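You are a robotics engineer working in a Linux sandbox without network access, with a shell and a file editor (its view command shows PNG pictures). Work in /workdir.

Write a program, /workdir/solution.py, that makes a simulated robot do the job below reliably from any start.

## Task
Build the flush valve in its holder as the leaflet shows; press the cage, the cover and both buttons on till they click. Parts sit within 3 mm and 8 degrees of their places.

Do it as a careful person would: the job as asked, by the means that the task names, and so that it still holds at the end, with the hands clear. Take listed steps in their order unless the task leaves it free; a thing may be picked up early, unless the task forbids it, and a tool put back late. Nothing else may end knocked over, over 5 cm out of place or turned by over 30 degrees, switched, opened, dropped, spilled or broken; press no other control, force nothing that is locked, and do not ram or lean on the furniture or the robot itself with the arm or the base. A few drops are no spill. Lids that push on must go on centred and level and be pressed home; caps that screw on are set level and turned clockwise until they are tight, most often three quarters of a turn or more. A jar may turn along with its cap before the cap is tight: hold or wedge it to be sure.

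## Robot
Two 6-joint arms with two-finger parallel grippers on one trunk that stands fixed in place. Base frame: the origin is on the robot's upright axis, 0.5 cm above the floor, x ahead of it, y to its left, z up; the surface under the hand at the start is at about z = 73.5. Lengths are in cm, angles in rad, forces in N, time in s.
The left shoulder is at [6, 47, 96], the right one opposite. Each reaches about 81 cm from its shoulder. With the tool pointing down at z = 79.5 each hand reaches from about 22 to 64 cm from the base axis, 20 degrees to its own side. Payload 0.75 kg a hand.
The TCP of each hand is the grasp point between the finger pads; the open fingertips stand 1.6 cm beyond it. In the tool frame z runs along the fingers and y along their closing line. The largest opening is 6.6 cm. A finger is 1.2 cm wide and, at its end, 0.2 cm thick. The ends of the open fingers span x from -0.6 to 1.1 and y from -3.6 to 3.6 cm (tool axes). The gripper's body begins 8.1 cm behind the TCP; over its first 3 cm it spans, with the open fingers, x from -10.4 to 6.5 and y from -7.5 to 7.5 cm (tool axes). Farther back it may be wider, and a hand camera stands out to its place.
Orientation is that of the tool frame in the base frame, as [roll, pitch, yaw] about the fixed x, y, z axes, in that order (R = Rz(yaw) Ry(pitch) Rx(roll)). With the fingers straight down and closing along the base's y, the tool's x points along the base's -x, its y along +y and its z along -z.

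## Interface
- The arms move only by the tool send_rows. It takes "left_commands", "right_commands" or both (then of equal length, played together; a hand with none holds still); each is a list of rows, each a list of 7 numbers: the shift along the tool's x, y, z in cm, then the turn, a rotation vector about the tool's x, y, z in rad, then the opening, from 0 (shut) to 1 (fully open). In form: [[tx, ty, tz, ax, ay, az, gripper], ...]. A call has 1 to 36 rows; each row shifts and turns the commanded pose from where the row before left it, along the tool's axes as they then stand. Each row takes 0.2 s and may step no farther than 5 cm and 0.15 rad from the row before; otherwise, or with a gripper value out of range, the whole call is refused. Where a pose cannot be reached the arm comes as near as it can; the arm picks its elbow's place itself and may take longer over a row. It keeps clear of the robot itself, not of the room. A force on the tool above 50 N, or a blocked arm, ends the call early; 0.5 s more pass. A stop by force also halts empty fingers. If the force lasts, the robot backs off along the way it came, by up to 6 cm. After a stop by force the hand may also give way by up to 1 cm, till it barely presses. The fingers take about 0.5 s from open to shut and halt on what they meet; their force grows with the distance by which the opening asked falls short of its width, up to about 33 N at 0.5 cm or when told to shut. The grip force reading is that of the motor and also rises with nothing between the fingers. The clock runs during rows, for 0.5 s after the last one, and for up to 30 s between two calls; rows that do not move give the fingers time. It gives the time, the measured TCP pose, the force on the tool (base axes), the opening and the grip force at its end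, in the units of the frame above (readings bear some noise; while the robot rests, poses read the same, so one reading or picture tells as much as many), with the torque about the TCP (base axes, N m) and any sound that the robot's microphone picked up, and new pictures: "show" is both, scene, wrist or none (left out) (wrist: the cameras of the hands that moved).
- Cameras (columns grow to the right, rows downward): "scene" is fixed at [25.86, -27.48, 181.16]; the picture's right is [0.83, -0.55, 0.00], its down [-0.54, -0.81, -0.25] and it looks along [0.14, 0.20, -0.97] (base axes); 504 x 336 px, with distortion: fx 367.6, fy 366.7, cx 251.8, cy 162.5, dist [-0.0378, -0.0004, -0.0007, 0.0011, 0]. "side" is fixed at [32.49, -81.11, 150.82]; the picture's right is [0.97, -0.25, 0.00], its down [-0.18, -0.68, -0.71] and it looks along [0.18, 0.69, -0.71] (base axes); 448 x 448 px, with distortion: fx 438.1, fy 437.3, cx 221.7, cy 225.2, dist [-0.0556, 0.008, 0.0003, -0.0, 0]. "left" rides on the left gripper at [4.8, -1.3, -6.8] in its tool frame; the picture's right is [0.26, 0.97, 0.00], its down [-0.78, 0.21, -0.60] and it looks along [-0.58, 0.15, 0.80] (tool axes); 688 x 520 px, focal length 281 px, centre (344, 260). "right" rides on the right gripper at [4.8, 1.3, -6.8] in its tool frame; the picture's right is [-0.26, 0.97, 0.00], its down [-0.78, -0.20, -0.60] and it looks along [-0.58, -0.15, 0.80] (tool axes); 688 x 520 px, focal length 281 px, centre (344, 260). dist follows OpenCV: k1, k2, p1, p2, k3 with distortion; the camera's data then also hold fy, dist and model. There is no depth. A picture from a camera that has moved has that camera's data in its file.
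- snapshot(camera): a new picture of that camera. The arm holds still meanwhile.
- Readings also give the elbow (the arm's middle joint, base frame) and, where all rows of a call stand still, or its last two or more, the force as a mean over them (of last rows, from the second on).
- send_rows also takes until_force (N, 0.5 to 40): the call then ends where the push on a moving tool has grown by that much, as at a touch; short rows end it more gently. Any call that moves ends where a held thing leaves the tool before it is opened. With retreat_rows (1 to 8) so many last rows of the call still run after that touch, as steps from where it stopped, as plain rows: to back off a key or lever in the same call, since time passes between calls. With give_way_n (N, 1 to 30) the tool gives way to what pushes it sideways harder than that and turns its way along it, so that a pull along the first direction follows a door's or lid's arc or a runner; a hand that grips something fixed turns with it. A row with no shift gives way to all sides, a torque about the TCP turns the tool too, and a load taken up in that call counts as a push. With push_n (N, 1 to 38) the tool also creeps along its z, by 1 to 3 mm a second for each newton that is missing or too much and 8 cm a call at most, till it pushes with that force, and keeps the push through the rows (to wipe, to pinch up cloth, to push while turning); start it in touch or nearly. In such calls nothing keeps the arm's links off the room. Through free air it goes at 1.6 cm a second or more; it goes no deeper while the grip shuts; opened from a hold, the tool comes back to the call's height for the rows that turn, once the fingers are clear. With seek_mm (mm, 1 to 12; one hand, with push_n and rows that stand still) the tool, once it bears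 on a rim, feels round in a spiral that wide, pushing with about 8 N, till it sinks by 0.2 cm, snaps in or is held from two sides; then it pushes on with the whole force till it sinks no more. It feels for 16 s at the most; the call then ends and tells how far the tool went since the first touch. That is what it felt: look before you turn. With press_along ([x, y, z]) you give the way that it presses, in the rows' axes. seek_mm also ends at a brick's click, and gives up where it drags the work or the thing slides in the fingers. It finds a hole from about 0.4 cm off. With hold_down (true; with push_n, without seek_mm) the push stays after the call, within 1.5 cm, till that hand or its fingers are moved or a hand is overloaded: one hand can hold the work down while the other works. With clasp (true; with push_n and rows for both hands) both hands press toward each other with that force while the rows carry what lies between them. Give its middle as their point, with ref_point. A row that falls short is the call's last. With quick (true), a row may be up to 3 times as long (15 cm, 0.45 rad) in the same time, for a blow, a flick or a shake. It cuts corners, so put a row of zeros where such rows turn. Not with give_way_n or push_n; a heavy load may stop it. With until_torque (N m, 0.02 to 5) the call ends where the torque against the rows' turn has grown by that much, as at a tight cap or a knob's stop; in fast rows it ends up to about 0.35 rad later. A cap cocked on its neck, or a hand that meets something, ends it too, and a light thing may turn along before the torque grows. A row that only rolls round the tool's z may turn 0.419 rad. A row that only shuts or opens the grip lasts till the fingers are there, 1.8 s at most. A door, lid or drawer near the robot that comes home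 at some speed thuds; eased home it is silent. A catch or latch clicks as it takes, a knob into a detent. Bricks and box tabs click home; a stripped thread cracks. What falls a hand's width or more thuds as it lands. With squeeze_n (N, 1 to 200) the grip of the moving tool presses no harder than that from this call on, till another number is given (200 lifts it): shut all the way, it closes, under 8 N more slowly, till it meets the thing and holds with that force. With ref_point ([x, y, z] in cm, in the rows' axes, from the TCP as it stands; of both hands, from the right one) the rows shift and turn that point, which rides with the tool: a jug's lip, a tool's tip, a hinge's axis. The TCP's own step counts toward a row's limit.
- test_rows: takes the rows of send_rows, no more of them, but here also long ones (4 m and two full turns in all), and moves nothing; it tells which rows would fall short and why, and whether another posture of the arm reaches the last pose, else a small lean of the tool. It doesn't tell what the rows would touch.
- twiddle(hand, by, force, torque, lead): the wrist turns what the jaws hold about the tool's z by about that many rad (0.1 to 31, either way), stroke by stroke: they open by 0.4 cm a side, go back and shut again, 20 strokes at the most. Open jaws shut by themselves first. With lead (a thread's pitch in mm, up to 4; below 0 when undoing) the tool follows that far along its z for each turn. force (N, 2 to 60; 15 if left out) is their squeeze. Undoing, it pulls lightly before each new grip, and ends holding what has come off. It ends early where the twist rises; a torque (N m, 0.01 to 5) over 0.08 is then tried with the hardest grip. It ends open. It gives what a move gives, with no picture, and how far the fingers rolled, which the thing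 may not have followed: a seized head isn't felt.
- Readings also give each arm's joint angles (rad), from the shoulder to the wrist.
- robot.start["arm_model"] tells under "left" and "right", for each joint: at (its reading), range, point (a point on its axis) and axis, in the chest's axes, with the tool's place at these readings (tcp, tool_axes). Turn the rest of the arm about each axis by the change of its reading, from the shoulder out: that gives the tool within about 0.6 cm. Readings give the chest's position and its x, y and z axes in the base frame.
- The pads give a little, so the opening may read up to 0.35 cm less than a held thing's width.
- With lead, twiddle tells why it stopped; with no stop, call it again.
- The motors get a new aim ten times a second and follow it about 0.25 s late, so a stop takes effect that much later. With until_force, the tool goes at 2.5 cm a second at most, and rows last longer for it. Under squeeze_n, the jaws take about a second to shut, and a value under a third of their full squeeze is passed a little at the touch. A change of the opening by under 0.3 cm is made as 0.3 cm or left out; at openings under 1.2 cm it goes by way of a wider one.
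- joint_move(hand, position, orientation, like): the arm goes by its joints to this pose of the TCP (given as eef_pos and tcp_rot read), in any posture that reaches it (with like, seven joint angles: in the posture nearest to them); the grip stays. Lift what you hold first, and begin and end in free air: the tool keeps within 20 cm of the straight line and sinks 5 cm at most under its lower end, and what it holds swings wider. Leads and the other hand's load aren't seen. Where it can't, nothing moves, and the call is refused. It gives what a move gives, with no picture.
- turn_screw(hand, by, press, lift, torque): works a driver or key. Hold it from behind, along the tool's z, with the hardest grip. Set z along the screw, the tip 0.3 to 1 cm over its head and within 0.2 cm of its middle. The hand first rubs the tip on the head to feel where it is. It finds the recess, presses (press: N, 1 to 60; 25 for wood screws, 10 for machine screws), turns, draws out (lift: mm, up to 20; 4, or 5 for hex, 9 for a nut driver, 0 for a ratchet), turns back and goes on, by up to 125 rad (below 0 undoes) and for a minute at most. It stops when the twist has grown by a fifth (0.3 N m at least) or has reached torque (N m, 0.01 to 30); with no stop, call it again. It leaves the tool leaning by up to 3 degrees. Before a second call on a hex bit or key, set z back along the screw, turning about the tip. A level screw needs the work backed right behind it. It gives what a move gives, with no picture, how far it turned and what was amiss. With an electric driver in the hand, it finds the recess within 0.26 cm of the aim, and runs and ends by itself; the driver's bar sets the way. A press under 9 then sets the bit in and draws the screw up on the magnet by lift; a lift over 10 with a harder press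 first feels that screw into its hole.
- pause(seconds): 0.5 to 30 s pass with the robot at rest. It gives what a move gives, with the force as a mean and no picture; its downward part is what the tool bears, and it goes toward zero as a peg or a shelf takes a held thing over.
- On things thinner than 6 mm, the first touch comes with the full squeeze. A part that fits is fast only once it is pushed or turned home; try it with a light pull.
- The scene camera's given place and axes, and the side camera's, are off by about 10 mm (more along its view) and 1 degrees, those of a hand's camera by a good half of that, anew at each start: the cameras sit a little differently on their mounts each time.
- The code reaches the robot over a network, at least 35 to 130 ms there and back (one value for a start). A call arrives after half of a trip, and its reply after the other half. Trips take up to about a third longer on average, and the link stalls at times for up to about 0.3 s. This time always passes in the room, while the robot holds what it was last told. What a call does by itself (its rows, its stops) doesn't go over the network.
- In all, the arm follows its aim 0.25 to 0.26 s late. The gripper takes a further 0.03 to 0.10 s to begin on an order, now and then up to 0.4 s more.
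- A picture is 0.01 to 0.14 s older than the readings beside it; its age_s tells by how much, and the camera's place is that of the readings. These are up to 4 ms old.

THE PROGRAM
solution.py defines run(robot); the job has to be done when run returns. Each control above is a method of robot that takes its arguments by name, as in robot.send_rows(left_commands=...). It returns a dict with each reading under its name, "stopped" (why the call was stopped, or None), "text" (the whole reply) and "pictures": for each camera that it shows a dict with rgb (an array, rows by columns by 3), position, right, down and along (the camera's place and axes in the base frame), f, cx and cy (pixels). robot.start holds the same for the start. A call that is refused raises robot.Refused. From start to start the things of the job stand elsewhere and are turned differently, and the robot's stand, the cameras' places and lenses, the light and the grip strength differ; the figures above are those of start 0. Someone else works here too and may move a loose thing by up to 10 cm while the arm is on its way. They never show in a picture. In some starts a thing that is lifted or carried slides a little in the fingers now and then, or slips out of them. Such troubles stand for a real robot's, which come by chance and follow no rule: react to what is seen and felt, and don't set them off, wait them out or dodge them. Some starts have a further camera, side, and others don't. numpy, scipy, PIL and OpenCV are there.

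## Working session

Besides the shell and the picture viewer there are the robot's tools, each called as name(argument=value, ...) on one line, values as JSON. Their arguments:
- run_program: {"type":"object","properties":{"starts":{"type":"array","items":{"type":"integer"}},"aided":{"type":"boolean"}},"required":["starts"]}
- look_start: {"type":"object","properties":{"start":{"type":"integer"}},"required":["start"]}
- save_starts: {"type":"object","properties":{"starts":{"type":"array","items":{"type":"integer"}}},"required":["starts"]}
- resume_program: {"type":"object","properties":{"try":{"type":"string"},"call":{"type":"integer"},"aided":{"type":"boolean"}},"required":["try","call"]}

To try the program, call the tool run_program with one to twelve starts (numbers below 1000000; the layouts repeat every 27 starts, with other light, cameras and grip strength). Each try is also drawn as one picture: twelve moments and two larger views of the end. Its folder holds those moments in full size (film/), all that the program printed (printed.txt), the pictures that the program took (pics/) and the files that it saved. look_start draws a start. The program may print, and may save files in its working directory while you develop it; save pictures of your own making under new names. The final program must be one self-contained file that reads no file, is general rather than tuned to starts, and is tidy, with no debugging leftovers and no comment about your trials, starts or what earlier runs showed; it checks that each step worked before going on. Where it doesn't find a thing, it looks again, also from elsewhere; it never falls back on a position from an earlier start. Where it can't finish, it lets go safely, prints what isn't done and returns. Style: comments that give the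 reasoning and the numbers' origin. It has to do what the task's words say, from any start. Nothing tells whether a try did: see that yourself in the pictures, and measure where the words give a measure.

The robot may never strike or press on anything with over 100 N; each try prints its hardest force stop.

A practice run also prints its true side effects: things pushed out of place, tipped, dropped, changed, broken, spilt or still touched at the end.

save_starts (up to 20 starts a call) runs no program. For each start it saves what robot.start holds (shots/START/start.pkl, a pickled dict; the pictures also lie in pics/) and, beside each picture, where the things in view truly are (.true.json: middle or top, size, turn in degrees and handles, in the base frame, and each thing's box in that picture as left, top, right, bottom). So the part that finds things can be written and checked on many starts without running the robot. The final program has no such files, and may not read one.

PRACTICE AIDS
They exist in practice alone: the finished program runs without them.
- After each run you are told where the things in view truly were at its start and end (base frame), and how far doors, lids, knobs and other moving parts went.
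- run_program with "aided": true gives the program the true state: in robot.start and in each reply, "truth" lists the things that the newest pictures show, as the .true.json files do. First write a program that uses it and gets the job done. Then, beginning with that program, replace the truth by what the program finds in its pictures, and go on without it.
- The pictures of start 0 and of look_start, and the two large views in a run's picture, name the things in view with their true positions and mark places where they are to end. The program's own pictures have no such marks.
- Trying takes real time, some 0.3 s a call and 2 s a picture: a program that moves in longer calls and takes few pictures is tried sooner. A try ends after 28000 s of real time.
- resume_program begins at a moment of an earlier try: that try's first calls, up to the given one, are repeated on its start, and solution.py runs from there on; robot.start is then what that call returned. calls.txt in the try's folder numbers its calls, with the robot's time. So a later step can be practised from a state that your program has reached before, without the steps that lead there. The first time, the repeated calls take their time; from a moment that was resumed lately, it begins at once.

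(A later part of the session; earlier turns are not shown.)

run_program(starts=[165,174,175,189,190,191,192,193,194,195,196,197], aided=true)

```text
start 165: the program ran to its end; ended at 905 s after 609 calls; force stops 0; side effects: none; picture: runs/027_start165/film.png
truly, at the start (base frame, cm): tank gasket middle [58.5, 19.2, 74.5], turned -105.0 degrees; valve seat middle [35.0, 3.9, 79.7], turned 108.0 degrees; valve seal middle [55.6, -9.9, 74.6], turned -169.0 degrees; lift tube middle [50.6, 32.3, 77.6], turned 90.0 degrees; green float middle [56.8, 45.1, 75.0], turned -175.0 degrees; blue float middle [47.8, 46.5, 75.4], turned 110.0 degrees; overflow pipe middle [45.7, -10.8, 79.9], turned -65.0 degrees; overflow funnel middle [34.5, -22.3, 75.4], turned -174.0 degrees; valve cage middle [62.7, 3.3, 76.5], turned -167.0 degrees; top cover middle [60.7, -34.8, 75.1], turned 111.0 degrees; big button middle [40.6, -7.5, 74.7], turned -137.0 degrees; small button middle [64.3, -5.0, 74.7], turned -6.0 degrees
truly, at the end (base frame, cm): tank gasket middle [53.7, 7.4, 77.8], turned -100.0 degrees; valve seat middle [53.5, 5.5, 81.8], turned -96.0 degrees; valve seal middle [53.7, 7.3, 79.8], turned 134.0 degrees; lift tube middle [53.6, 7.3, 83.2], turned 3.0 degrees; green float middle [53.6, 7.2, 81.8], turned 58.0 degrees; blue float middle [53.6, 7.2, 84.1], turned 5.0 degrees; overflow pipe middle [53.1, 2.4, 84.6], turned -109.0 degrees; overflow funnel middle [53.1, 2.4, 90.6], turned 129.0 degrees; valve cage middle [53.7, 7.4, 83.1], turned -141.0 degrees; top cover middle [53.5, 5.4, 88.0], turned -96.0 degrees; big button middle [53.8, 8.3, 89.1], turned -96.0 degrees; small button middle [53.5, 6.1, 89.1], turned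 -96.0 degrees
The valve is built.
609 sim 905.20 real 1680.75 pictures 231

start 174: the program ran to its end; ended at 909 s after 618 calls; force stops 0; side effects: none; picture: runs/027_start174/film.png
truly, at the start (base frame, cm): tank gasket middle [34.8, 34.9, 73.7], turned -27.0 degrees; valve seat middle [44.6, 16.0, 78.8], turned 11.0 degrees; valve seal middle [64.7, 8.8, 73.8], turned -128.0 degrees; lift tube middle [51.5, 39.7, 76.7], turned -165.0 degrees; green float middle [43.6, -0.4, 74.2], turned 5.0 degrees; blue float middle [48.5, 24.6, 74.6], turned 101.0 degrees; overflow pipe middle [62.2, -13.9, 78.9], turned -104.0 degrees; overflow funnel middle [37.7, -15.0, 74.6], turned -109.0 degrees; valve cage middle [34.1, 6.4, 75.7], turned 59.0 degrees; top cover middle [51.2, -20.5, 74.3], turned -46.0 degrees; big button middle [54.3, -31.7, 73.9], turned -11.0 degrees; small button middle [60.2, -31.1, 73.9], turned 73.0 degrees
truly, at the end (base frame, cm): tank gasket middle [50.9, 8.2, 76.9], turned 48.0 degrees; valve seat middle [51.1, 6.3, 80.8], turned -86.0 degrees; valve seal middle [50.9, 8.1, 78.8], turned -166.0 degrees; lift tube middle [51.0, 8.1, 82.2], turned 102.0 degrees; green float middle [50.9, 8.1, 80.9], turned -29.0 degrees; blue float middle [51.0, 8.1, 83.1], turned 40.0 degrees; overflow pipe middle [51.3, 3.4, 83.5], turned -91.0 degrees; overflow funnel middle [51.3, 3.5, 89.4], turned -151.0 degrees; valve cage middle [51.0, 8.2, 82.1], turned -40.0 degrees; top cover middle [51.1, 6.2, 86.8], turned -86.0 degrees; big button middle [50.9, 9.1, 87.9], turned 96.0 degrees; small button middle [51.1, 7.0, 87.9], turned -88.0 degrees
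cage: it isn't between the fingers
The valve is built.
618 sim 908.80 real 1679.19 pictures 223

start 175: the program ran to its end; ended at 790 s after 558 calls; force stops 0; side effects: none; picture: runs/027_start175/film.png
truly, at the start (base frame, cm): tank gasket middle [54.4, 18.9, 73.8], turned 29.0 degrees; valve seat middle [39.9, 37.8, 79.0], turned 147.0 degrees; valve seal middle [35.5, 22.0, 73.9], turned -23.0 degrees; lift tube middle [60.3, 6.4, 76.9], turned -16.0 degrees; green float middle [64.6, 32.9, 74.3], turned 117.0 degrees; blue float middle [63.9, 19.7, 74.7], turned -8.0 degrees; overflow pipe middle [41.9, -17.0, 79.2], turned -124.0 degrees; overflow funnel middle [47.8, -28.3, 74.7], turned -160.0 degrees; valve cage middle [55.9, -3.2, 75.8], turned -25.0 degrees; top cover middle [32.0, 6.0, 74.5], turned -63.0 degrees; big button middle [59.6, -17.3, 74.0], turned 98.0 degrees; small button middle [29.3, -4.6, 74.0], turned -154.0 degrees
truly, at the end (base frame, cm): tank gasket middle [48.1, 5.4, 77.1], turned 31.0 degrees; valve seat middle [48.0, 3.5, 81.1], turned -92.0 degrees; valve seal middle [48.1, 5.4, 79.1], turned 4.0 degrees; lift tube middle [48.1, 5.3, 82.5], turned -31.0 degrees; green float middle [48.0, 5.3, 81.1], turned 77.0 degrees; blue float middle [48.1, 5.3, 83.4], turned -19.0 degrees; overflow pipe middle [48.0, 0.4, 83.8], turned -124.0 degrees; overflow funnel middle [48.0, 0.4, 89.9], turned -165.0 degrees; valve cage middle [48.1, 5.4, 82.4], turned 44.0 degrees; top cover middle [48.0, 3.4, 87.3], turned -92.0 degrees; big button middle [48.1, 6.3, 88.4], turned 88.0 degrees; small button middle [48.1, 4.1, 88.4], turned -92.0 degrees
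The valve is built.
558 sim 789.90 real 1439.74 pictures 222

start 189: the program ran to its end; ended at 746 s after 521 calls; force stops 0; side effects: none; picture: runs/027_start189/film.png
truly, at the start (base frame, cm): tank gasket middle [37.9, 27.3, 74.0], turned -77.0 degrees; valve seat middle [33.5, -11.0, 79.5], turned -29.0 degrees; valve seal middle [21.2, 15.6, 74.1], turned -152.0 degrees; lift tube middle [48.9, 18.6, 77.3], turned -138.0 degrees; green float middle [43.7, 4.5, 74.5], turned -172.0 degrees; blue float middle [61.9, 26.2, 74.9], turned -7.0 degrees; overflow pipe middle [66.4, -23.4, 79.7], turned -99.0 degrees; overflow funnel middle [39.2, -47.0, 74.9], turned 74.0 degrees; valve cage middle [49.4, -49.3, 76.1], turned -70.0 degrees; top cover middle [45.5, -27.5, 74.7], turned -150.0 degrees; big button middle [46.3, -39.6, 74.2], turned -172.0 degrees; small button middle [40.7, -20.0, 74.2], turned 1.0 degrees
truly, at the end (base frame, cm): tank gasket middle [49.3, -7.6, 77.5], turned -21.0 degrees; valve seat middle [49.5, -9.7, 81.7], turned -85.0 degrees; valve seal middle [49.3, -7.7, 79.6], turned -38.0 degrees; lift tube middle [49.3, -7.7, 83.3], turned 98.0 degrees; green float middle [49.4, -7.7, 81.7], turned -95.0 degrees; blue float middle [49.4, -7.8, 84.2], turned 42.0 degrees; overflow pipe middle [49.7, -12.9, 84.7], turned -22.0 degrees; overflow funnel middle [49.7, -12.8, 91.0], turned 22.0 degrees; valve cage middle [49.3, -7.7, 83.1], turned -41.0 degrees; top cover middle [49.5, -9.8, 88.3], turned -85.0 degrees; big button middle [49.2, -6.7, 89.4], turned 95.0 degrees; small button middle [49.4, -9.0, 89.4], turned 94.0 degrees
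The valve is built.
521 sim 745.90 real 1326.10 pictures 201

start 190: the program ran to its end; ended at 717 s after 552 calls; force stops 0; side effects: none; picture: runs/027_start190/film.png
truly, at the start (base frame, cm): tank gasket middle [31.3, 3.4, 74.2], turned 46.0 degrees; valve seat middle [43.9, 18.5, 79.5], turned -127.0 degrees; valve seal middle [35.4, 40.4, 74.3], turned -32.0 degrees; lift tube middle [54.9, 20.1, 77.3], turned -83.0 degrees; green float middle [32.7, -7.8, 74.7], turned 17.0 degrees; blue float middle [47.7, 31.8, 75.1], turned -3.0 degrees; overflow pipe middle [44.4, -26.9, 79.7], turned -77.0 degrees; overflow funnel middle [48.5, -19.3, 75.1], turned 148.0 degrees; valve cage middle [56.7, -0.9, 76.3], turned 2.0 degrees; top cover middle [62.3, -13.5, 74.9], turned -71.0 degrees; big button middle [52.6, -40.2, 74.4], turned -23.0 degrees; small button middle [56.3, -28.0, 74.4], turned -168.0 degrees
truly, at the end (base frame, cm): tank gasket middle [47.8, -0.3, 77.5], turned 159.0 degrees; valve seat middle [47.8, -2.3, 81.6], turned -89.0 degrees; valve seal middle [47.8, -0.4, 79.6], turned 159.0 degrees; lift tube middle [47.7, -0.4, 83.1], turned -64.0 degrees; green float middle [47.7, -0.5, 81.6], turned 60.0 degrees; blue float middle [47.7, -0.5, 83.9], turned -85.0 degrees; overflow pipe middle [47.9, -5.5, 84.4], turned -58.0 degrees; overflow funnel middle [47.9, -5.5, 90.6], turned 91.0 degrees; valve cage middle [47.8, -0.4, 83.0], turned 134.0 degrees; top cover middle [47.8, -2.4, 87.9], turned -89.0 degrees; big button middle [47.8, 0.5, 89.0], turned 91.0 degrees; small button middle [47.8, -1.7, 89.0], turned -91.0 degrees
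gasket: it isn't between the fingers
The valve is built.
552 sim 717.00 real 1474.16 pictures 209

start 191: the program ran to its end; ended at 828 s after 595 calls; force stops 0; side effects: none; picture: runs/027_start191/film.png
truly, at the start (base frame, cm): tank gasket middle [31.3, -4.9, 74.1], turned 113.0 degrees; valve seat middle [34.1, 13.8, 79.3], turned -169.0 degrees; valve seal middle [57.3, -4.7, 74.2], turned -164.0 degrees; lift tube middle [44.3, 4.8, 77.2], turned 63.0 degrees; green float middle [39.0, -10.7, 74.6], turned 158.0 degrees; blue float middle [55.4, 5.5, 75.0], turned -127.0 degrees; overflow pipe middle [48.6, -30.4, 79.5], turned -84.0 degrees; overflow funnel middle [55.1, -27.7, 75.0], turned 38.0 degrees; valve cage middle [58.0, -39.7, 76.1], turned 155.0 degrees; top cover middle [52.8, -17.7, 74.8], turned 104.0 degrees; big button middle [65.2, -48.2, 74.3], turned 107.0 degrees; small button middle [34.4, -35.0, 74.3], turned 62.0 degrees
truly, at the end (base frame, cm): tank gasket middle [49.2, -4.4, 77.4], turned -162.0 degrees; valve seat middle [49.0, -6.2, 81.4], turned -93.0 degrees; valve seal middle [49.1, -4.3, 79.4], turned -155.0 degrees; lift tube middle [49.1, -4.3, 82.9], turned -56.0 degrees; green float middle [49.0, -4.4, 81.4], turned -116.0 degrees; blue float middle [49.1, -4.4, 83.7], turned -123.0 degrees; overflow pipe middle [48.8, -9.3, 84.2], turned -55.0 degrees; overflow funnel middle [48.8, -9.4, 90.3], turned 93.0 degrees; valve cage middle [49.1, -4.3, 82.8], turned -48.0 degrees; top cover middle [49.0, -6.3, 87.6], turned -93.0 degrees; big button middle [49.1, -3.4, 88.8], turned -91.0 degrees; small button middle [49.0, -5.6, 88.8], turned 88.0 degrees
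The valve is built.
595 sim 827.50 real 1748.52 pictures 214

start 192: the program ran to its end; ended at 907 s after 611 calls; force stops 0; side effects: none; picture: runs/027_start192/film.png
truly, at the start (base frame, cm): tank gasket middle [58.5, 19.2, 74.5], turned -105.0 degrees; valve seat middle [35.0, 3.9, 79.7], turned 108.0 degrees; valve seal middle [55.6, -9.9, 74.6], turned -169.0 degrees; lift tube middle [50.6, 32.3, 77.6], turned 90.0 degrees; green float middle [56.8, 45.1, 75.0], turned -175.0 degrees; blue float middle [47.8, 46.5, 75.4], turned 110.0 degrees; overflow pipe middle [45.7, -10.8, 79.9], turned -65.0 degrees; overflow funnel middle [34.5, -22.3, 75.4], turned -174.0 degrees; valve cage middle [62.7, 3.3, 76.5], turned -167.0 degrees; top cover middle [60.7, -34.8, 75.1], turned 111.0 degrees; big button middle [40.6, -7.5, 74.7], turned -137.0 degrees; small button middle [64.3, -5.0, 74.7], turned -6.0 degrees
truly, at the end (base frame, cm): tank gasket middle [53.7, 7.4, 77.8], turned 175.0 degrees; valve seat middle [53.5, 5.5, 81.8], turned -95.0 degrees; valve seal middle [53.7, 7.3, 79.8], turned 144.0 degrees; lift tube middle [53.7, 7.3, 83.2], turned -1.0 degrees; green float middle [53.7, 7.3, 81.8], turned 42.0 degrees; blue float middle [53.7, 7.3, 84.1], turned -4.0 degrees; overflow pipe middle [53.2, 2.4, 84.6], turned -96.0 degrees; overflow funnel middle [53.3, 2.3, 90.6], turned 123.0 degrees; valve cage middle [53.7, 7.4, 83.1], turned -140.0 degrees; top cover middle [53.5, 5.4, 88.0], turned -95.0 degrees; big button middle [53.8, 8.3, 89.1], turned -96.0 degrees; small button middle [53.6, 6.1, 89.1], turned -95.0 degrees
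The valve is built.
611 sim 907.00 real 1759.77 pictures 231

start 193: the program ran to its end; ended at 799 s after 610 calls; force stops 0; side effects: none; picture: runs/027_start193/film.png
truly, at the start (base frame, cm): tank gasket middle [27.1, 19.8, 75.4], turned -39.0 degrees; valve seat middle [39.3, 16.4, 80.8], turned 123.0 degrees; valve seal middle [51.6, 43.1, 75.5], turned -26.0 degrees; lift tube middle [63.7, 21.6, 78.6], turned 36.0 degrees; green float middle [56.5, 22.4, 75.9], turned 2.0 degrees; blue float middle [33.6, 1.1, 76.3], turned 25.0 degrees; overflow pipe middle [47.9, -25.2, 81.0], turned -63.0 degrees; overflow funnel middle [54.0, -49.7, 76.3], turned 11.0 degrees; valve cage middle [55.6, -18.0, 77.5], turned -80.0 degrees; top cover middle [35.2, -9.2, 76.1], turned 25.0 degrees; big button middle [45.7, -13.3, 75.6], turned -136.0 degrees; small button middle [35.8, -19.5, 75.6], turned 151.0 degrees
truly, at the end (base frame, cm): tank gasket middle [47.4, -0.9, 78.8], turned 19.0 degrees; valve seat middle [47.4, -2.7, 82.9], turned -90.0 degrees; valve seal middle [47.4, -0.8, 80.9], turned -179.0 degrees; lift tube middle [47.4, -0.8, 84.4], turned 28.0 degrees; green float middle [47.5, -0.8, 82.9], turned -96.0 degrees; blue float middle [47.5, -0.9, 85.3], turned -24.0 degrees; overflow pipe middle [47.4, -5.9, 85.8], turned -36.0 degrees; overflow funnel middle [47.5, -5.8, 92.0], turned -12.0 degrees; valve cage middle [47.4, -0.8, 84.3], turned 136.0 degrees; top cover middle [47.4, -2.9, 89.3], turned -89.0 degrees; big button middle [47.4, 0.2, 90.5], turned 92.0 degrees; small button middle [47.4, -2.1, 90.5], turned -88.0 degrees
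The valve is built.
610 sim 799.40 real 1750.69 pictures 220

start 194: the program ran to its end; ended at 950 s after 682 calls; force stops 0; side effects: none; picture: runs/027_start194/film.png
truly, at the start (base frame, cm): tank gasket middle [56.8, 21.6, 74.7], turned 14.0 degrees; valve seat middle [32.3, 39.0, 80.1], turned 69.0 degrees; valve seal middle [55.7, 52.3, 74.8], turned 98.0 degrees; lift tube middle [50.4, 30.4, 77.9], turned 2.0 degrees; green float middle [57.5, 6.6, 75.2], turned -32.0 degrees; blue float middle [39.9, 24.8, 75.6], turned -47.0 degrees; overflow pipe middle [66.3, -11.6, 80.2], turned -102.0 degrees; overflow funnel middle [49.7, -32.9, 75.6], turned -31.0 degrees; valve cage middle [48.9, -14.2, 76.8], turned 20.0 degrees; top cover middle [25.1, -0.9, 75.4], turned -21.0 degrees; big button middle [45.8, -3.5, 74.9], turned -134.0 degrees; small button middle [63.7, -3.6, 74.9], turned 124.0 degrees
truly, at the end (base frame, cm): tank gasket middle [47.3, 9.4, 78.1], turned -16.0 degrees; valve seat middle [47.5, 7.4, 82.2], turned -83.0 degrees; valve seal middle [47.2, 9.4, 80.2], turned 34.0 degrees; lift tube middle [47.2, 9.3, 83.7], turned -72.0 degrees; green float middle [47.2, 9.3, 82.2], turned -25.0 degrees; blue float middle [47.2, 9.3, 84.6], turned 168.0 degrees; overflow pipe middle [47.9, 4.2, 85.1], turned -67.0 degrees; overflow funnel middle [47.8, 4.2, 91.3], turned -62.0 degrees; valve cage middle [47.3, 9.3, 83.6], turned -130.0 degrees; top cover middle [47.5, 7.3, 88.6], turned -84.0 degrees; big button middle [47.2, 10.3, 89.7], turned 95.0 degrees; small button middle [47.4, 8.1, 89.7], turned -83.0 degrees
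The valve is built.
682 sim 949.60 real 1933.93 pictures 237

start 195: the simulator could not run this start; take another

start 196: the program ran to its end; ended at 873 s after 614 calls; force stops 0; side effects: none; picture: runs/027_start196/film.png
truly, at the start (base frame, cm): tank gasket middle [27.8, 3.5, 74.2], turned 164.0 degrees; valve seat middle [47.8, 27.7, 79.6], turned 72.0 degrees; valve seal middle [42.5, -13.9, 74.3], turned -110.0 degrees; lift tube middle [37.2, 41.6, 77.4], turned -145.0 degrees; green float middle [66.9, 28.4, 74.7], turned -149.0 degrees; blue float middle [37.3, 9.9, 75.1], turned -1.0 degrees; overflow pipe middle [49.4, -11.8, 79.8], turned -54.0 degrees; overflow funnel middle [54.5, -41.4, 75.1], turned 122.0 degrees; valve cage middle [57.8, -10.2, 76.3], turned 116.0 degrees; top cover middle [31.4, -28.0, 74.9], turned -37.0 degrees; big button middle [38.8, -1.1, 74.4], turned -130.0 degrees; small button middle [48.5, -17.0, 74.4], turned 5.0 degrees
truly, at the end (base frame, cm): tank gasket middle [48.3, 2.3, 77.6], turned -73.0 degrees; valve seat middle [48.3, 0.3, 81.8], turned -88.0 degrees; valve seal middle [48.2, 2.2, 79.8], turned 2.0 degrees; lift tube middle [48.3, 2.3, 83.3], turned -127.0 degrees; green float middle [48.2, 2.2, 81.8], turned 123.0 degrees; blue float middle [48.3, 2.2, 84.2], turned -35.0 degrees; overflow pipe middle [48.5, -2.9, 84.7], turned -40.0 degrees; overflow funnel middle [48.5, -2.9, 91.0], turned 81.0 degrees; valve cage middle [48.3, 2.3, 83.2], turned -132.0 degrees; top cover middle [48.4, 0.2, 88.3], turned -87.0 degrees; big button middle [48.2, 3.2, 89.4], turned -88.0 degrees; small button middle [48.3, 1.0, 89.4], turned 92.0 degrees
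green float: it isn't between the fingers
The valve is built.
614 sim 872.80 real 1759.52 pictures 215

start 197: the program ran to its end; ended at 859 s after 607 calls; force stops 0; side effects: none; picture: runs/027_start197/film.png
truly, at the start (base frame, cm): tank gasket middle [30.6, -2.2, 75.1], turned 46.0 degrees; valve seat middle [42.3, 3.5, 80.2], turned -93.0 degrees; valve seal middle [43.5, 29.1, 75.2], turned 126.0 degrees; lift tube middle [50.1, 26.2, 78.1], turned 167.0 degrees; green float middle [56.9, 20.2, 75.6], turned 12.0 degrees; blue float middle [70.4, 34.0, 76.0], turned 29.0 degrees; overflow pipe middle [46.6, -27.9, 80.4], turned -117.0 degrees; overflow funnel middle [63.8, -5.2, 76.0], turned 139.0 degrees; valve cage middle [58.2, -16.0, 77.1], turned 125.0 degrees; top cover middle [63.5, -38.7, 75.7], turned -73.0 degrees; big button middle [43.4, -15.0, 75.3], turned 46.0 degrees; small button middle [39.2, -8.0, 75.3], turned -40.0 degrees
truly, at the end (base frame, cm): tank gasket middle [49.8, 1.4, 78.3], turned -26.0 degrees; valve seat middle [49.9, -0.5, 82.2], turned -86.0 degrees; valve seal middle [49.8, 1.4, 80.3], turned 122.0 degrees; lift tube middle [49.8, 1.4, 83.6], turned 93.0 degrees; green float middle [49.8, 1.4, 82.2], turned -48.0 degrees; blue float middle [49.8, 1.4, 84.5], turned -20.0 degrees; overflow pipe middle [50.1, -3.4, 84.9], turned -10.0 degrees; overflow funnel middle [50.1, -3.4, 90.8], turned 166.0 degrees; valve cage middle [49.8, 1.4, 83.5], turned -130.0 degrees; top cover middle [49.9, -0.6, 88.3], turned -87.0 degrees; big button middle [49.8, 2.3, 89.3], turned -86.0 degrees; small button middle [49.9, 0.2, 89.3], turned -89.0 degrees
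cover: the right arm fell short (stopped in row 7 (right hand): the held thing left the tool; the commanded pose is now the measured one)
cover: it has turned too far in the fingers
The valve is built.
607 sim 858.50 real 1669.13 pictures 235
```

```bash
cd /workdir && cp -r src bak/src_027 && for r in 174 190 196; do echo "--- $r"; n=$(grep -n "SETBACK" runs/027_start$r/log.txt | head -1 | cut -d: -f1); sed -n "$((n-9)),$((n+8))p" runs/027_start$r/log.txt | cut -c1-170; done; echo; grep -B14 -A22 "SETBACK" runs/027_start197/log.txt | cut -c1-150 | head -100
```

```text
--- 174
262 error [0.2 1.4 0.1 0.2 -0.1 0. ] [0.7 0.9 -0.3 -0.5 0.7 0. ]
265 #114 l 10
266 #115 r 8
266 placed [8.1 7.7] [0.6 0.3 -0.1 -0.1 0.4 0. ]
266 == cage
266 plan cage left tilt 80 stops 0 costs 0.54 1.65
268 #116 l 1
269 settle 0 [0. 0.7 -2.6] [-0.1 0.1 0.1] drift [0.1 -0.5 0.1 0.5 0.3 -0.1]
271 #117 l 0 cage:0.14/0.7
272 SETBACK cage it isn't between the fingers
276 #118 l 10 cage:0.13/0.7
276 found [('cage', 1.2)] missing set() 1.57
276 plan cage left tilt -70 stops 0 costs 0.01 2.42
278 #119 l 9
279 settle 0 [0.8 0.2 -5.4] [-0.2 -0. -0.3] drift [-0. -0.5 0.4 0.4 0. -0.2]
281 #120 l 7
282 settle 1 [-0.2 0.7 -0.5] [-0.2 0. 0.2] drift [-0. -0.4 0.6 0.6 -0.1 -0.4]
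283 gap 4.72 expected 4.82 25.10
--- 190
16 #26 l 7
16 #27 r 10
16 #28 l 11
16 #29 r 7
16 == gasket
16 plan gasket left tilt 20 stops 0 costs 0.00 1.38
18 #30 l 6
20 settle 1 [1. -0.4 0.7] [0.1 0.1 -0.1] drift [0.1 -0.3 0.1 0.5 -0.3 -0.3]
22 #31 l 3 gasket:0.39/1.3
23 SETBACK gasket it isn't between the fingers
25 #32 l 7
25 plan gasket left tilt 20 stops 0 costs 0.00 1.38
27 #33 l 3
28 settle 0 [-0.9 0.4 -2.5] [0.1 -0.1 -0. ] drift [0. -0.3 -0.3 0.5 -0. -0.1]
30 #34 l 2
30 settle 0 [-0. 0.7 -0.8] [0.3 -0. -0.2] drift [0. -0.1 -0.5 0.5 0.2 -0.3]
31 gap 0.70 expected 0.79 24.20
33 #35 l 2 gasket:0.75/1.6
--- 196
193 error [-0.2 -1.6 1.1 -0.5 0.1 0. ] [-0.2 -1.6 0.7 -0.5 0.2 0. ]
196 #84 l 9
197 #85 r 11
197 placed [6.7 7.9] [-0.2 -0.7 0.2 -0.1 0. 0. ]
197 == green float
197 plan green float left tilt 40 stops 0 costs 0.00 1.44
199 #86 l 3
200 settle 0 [1.3 0.6 -2.1] [-0.2 0.2 -0.1] drift [-0.1 -0.2 0.3 0.5 -0.1 -0.2]
202 #87 l 0 green float:0.14/1.4
203 SETBACK green float it isn't between the fingers
205 #88 l 1 green float:0.10/0.6
205 found [('green float', 1.21)] missing set() 1.28
205 plan green float left tilt 40 stops 0 costs 0.09 1.44
207 #89 l 1
211 settle 3 [0.3 0.2 2.3] [-0.1 0.1 -0.2] drift [0.1 0. 0. 0.5 0.4 -0.3]
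213 #90 l 1
213 settle 0 [-0.5 1. -0.7] [0.2 0.1 0.1] drift [0.1 -0. 0.3 0.3 0.3 -0.1]
214 gap 3.98 expected 4.20 21.20

374 #153 r 7 pipe:0.66/0.5
375 #154 l 9 pipe:0.78/0.6
375 error [1.4 -0. 0.3 -0.2 -0.1 -0. ] [0.1 -0.4 -0.3 -0.3 0.7 0. ]
378 #155 l 9
379 #156 r 8
379 placed [8.4 7. ] [0.1 0. -0.3 -0.2 1. 0. ]
379 == cover
379 plan cover right tilt 35 stops 0 costs 0.09 2.44
381 #157 r 4
382 settle 0 [1.7 -0.1 -1.6] [0.3 0.2 0.1] drift [0.2 0.1 -1.3 -0.3 0.6 0.5]
384 #158 r 4
385 settle 1 [-0.1 0.1 -0.2] [0.2 -0.1 0.2] drift [0.2 -0.1 -0.9 -0.3 0.5 0.5]
386 gap 4.87 expected 5.00 32.70
387 !! {'stopped': 'stopped in row 7 (right hand): the held thing left the tool; the commanded pose is now the measured one', 'stopped in row 7 (right
387 SETBACK cover the right arm fell short (stopped in row 7 (right hand): the held thing left the tool; the commanded pose is now the measured one)
390 aim [0. -0.2 0.1 -0.1 -0.2 0.2]
391 #159 r 0 cover:0.24/1.0
391 found [('cover', 1.06)] missing set() 1.40
391 plan cover right tilt 35 stops 0 costs 0.06 2.41
392 aim [-0.1 0.2 -0.2 -0. 0.2 -0.4]
393 #160 r 3
394 settle 0 [0.1 0.6 -4.1] [-0.2 0.3 0.3] drift [-0. 0.1 -0.2 -0.2 0.2 0.3]
396 #161 r 1
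396 settle 0 [-0.6 0.9 -0.2] [0.1 0.2 0.4] drift [0.1 0. -0. -0.2 0. 0.5]
397 gap 4.87 expected 5.00 33.30
399 #162 r 2 cover:0.70/0.9
402 #163 r 7 cover:0.70/2.3
402 in hand change [-0.9 0.5 -0.9 2.8 3.2 -0.6] 4.83
403 #164 l 11 cover:0.63/1.3
403 error [-3. 0. 57.9 0.8 0.6 -0. ] [-3.9 1. 57.5 3.8 3.9 -0.8]
404 sink 0 [0.2 -1.5 47.7 0.3 0.2 0. ] [-7.4, -7.9, -1.7] 4.83
405 sink 1 [-0.1 2.8 46.6 1. 0.9 0. ] [1.3, 2.3, 1.9] 4.83
406 sink 7 [6.6 -1.6 29.8 -1.1 -1.7 -0. ] [-6.4, -7.4, -1.3] 4.83
407 #165 r 8 cover:0.65/0.8
408 #166 l 11 cover:0.63/1.1
408 error [6.6 -1.6 29.8 -1.1 -1.7 -0. ] [7.1 -1.8 29.7 -0.8 -1.7 -0.4]
411 settle 3 [-0.5 0.1 2.9] [-0.1 0. 0. ] drift [0. 0.5 -1.3 -0.3 1.1 0.8]
--
415 #168 l 11 cover:0.53/1.0
415 error [1.5 -1.1 16.5 -0.2 -0.3 -0.1] [ 1.1 -1. 34.4 -5.5 -21.3 -0.3]
417 #169 r 8 cover:0.54/0.8 green float:0.37/1.6
418 #170 l 11 cover:0.59/0.8
418 error [ 3.2 -2.1 35.4 -6. -21.5 0.1] [ 3.5 -2.2 36.4 -6.2 -22.4 0. ]
422 settle 3 [-0.5 1. 0.3] [0.2 0.3 0. ] drift [0.1 0.3 -0.6 -0.6 0. 1. ]
423 sink 0 [-1. 0.1 24.9 0.3 0.4 -0.1] [1.2, 0.6, 2.9] 4.79
424 sink 1 [-0.4 -1.1 22.1 0.2 0.1 0.1] [0.7, -0.5, 1.1] 4.79
425 sink 1 [-0.3 -1. 19.1 -0.2 -0.2 0.2] [-5.9, -4.8, 1.2] 4.79
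427 #171 r 2 cover:0.30/2.8 pipe:0.39/0.9
427 refit in hand 0.51 1.37
427 in hand change [ 0.5 0.1 -1.4 -1.6 -10. 0.1] 4.79
428 #172 l 11 cover:0.58/2.9
428 error [-0.3 -1.2 19.3 -0.3 -0.3 0.2] [-1.1 -0. 26.9 -2.1 -11.6 0.5]
428 SETBACK cover it has turned too far in the fingers
431 #173 l 10 cover:0.36/2.5
432 #174 r 3 cover:0.29/3.5
432 choose [5.9 3.8 3.9 3.5 3.4 4.1 4. 4.1 4. ]
432 choose [3.9 3.4 3.8 4. 4.2 4.4 3.8 4.5 4.9 4.3 4. 3.9 3.6 3.6 4.4 4.8 3.1 4.2 4.6 3.5 3.1 4.2 3.8 4. 3.3 3.8 2.9 3. 3.8 3.8 3.2 3.5 2.7 2.7 2.9 3.
432 placed [6.4 6.5] [ 1.5 -2.4 7.9 -3.9 -16. -0.3]
432 plan cover left tilt 60 stops 0 costs 1.26 1.85
435 #175 l 3
437 settle 1 [1. -0. 2.8] [-0.3 -0.1 0.4] drift [-0.3 0.1 0.2 0.2 -0.2 0.2]
439 #176 l 2
439 settle 0 [-0.6 -0.4 0.9] [-0.1 -0.3 -0.2] drift [-0.3 -0. 0.4 0.1 -0.2 0.2]
440 gap 4.87 expected 5.00 33.00
441 #177 l 2 cover:0.70/1.3
441 in hand change [0.4 -0.1 1.5 0.2 0.1 0.1] 4.87
443 #178 l 2 cover:0.67/0.5
444 #179 r 8 cover:0.44/1.4
444 error [ 2.1 -0.4 9.2 -3.7 -16.1 0.3] [ 2.9 -0.5 8.9 -3.8 -16.1 0.5]
445 #180 l 2 cover:0.67/1.0
446 #181 r 8 cover:0.50/1.3
446 error [ 2.6 -0.7 9. -3.8 -16.2 0.3] [ 2.6 -0.7 9.1 -3.7 -16. 0.3]
448 settle 2 [-0.3 -0.6 1.6] [-0. -0.1 -0. ] drift [-0.4 -0.2 0.4 -0.1 -0.3 0.2]
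449 sink 0 [0.6 -0.6 2.5 -0.1 -0.4 0.1] [1.7, -0.2, 2.6] 4.87
450 sink 1 [0.3 -0.7 2.1 -0. -0.3 0.1] [-3.8, 2.4, 1.7] 4.87
```

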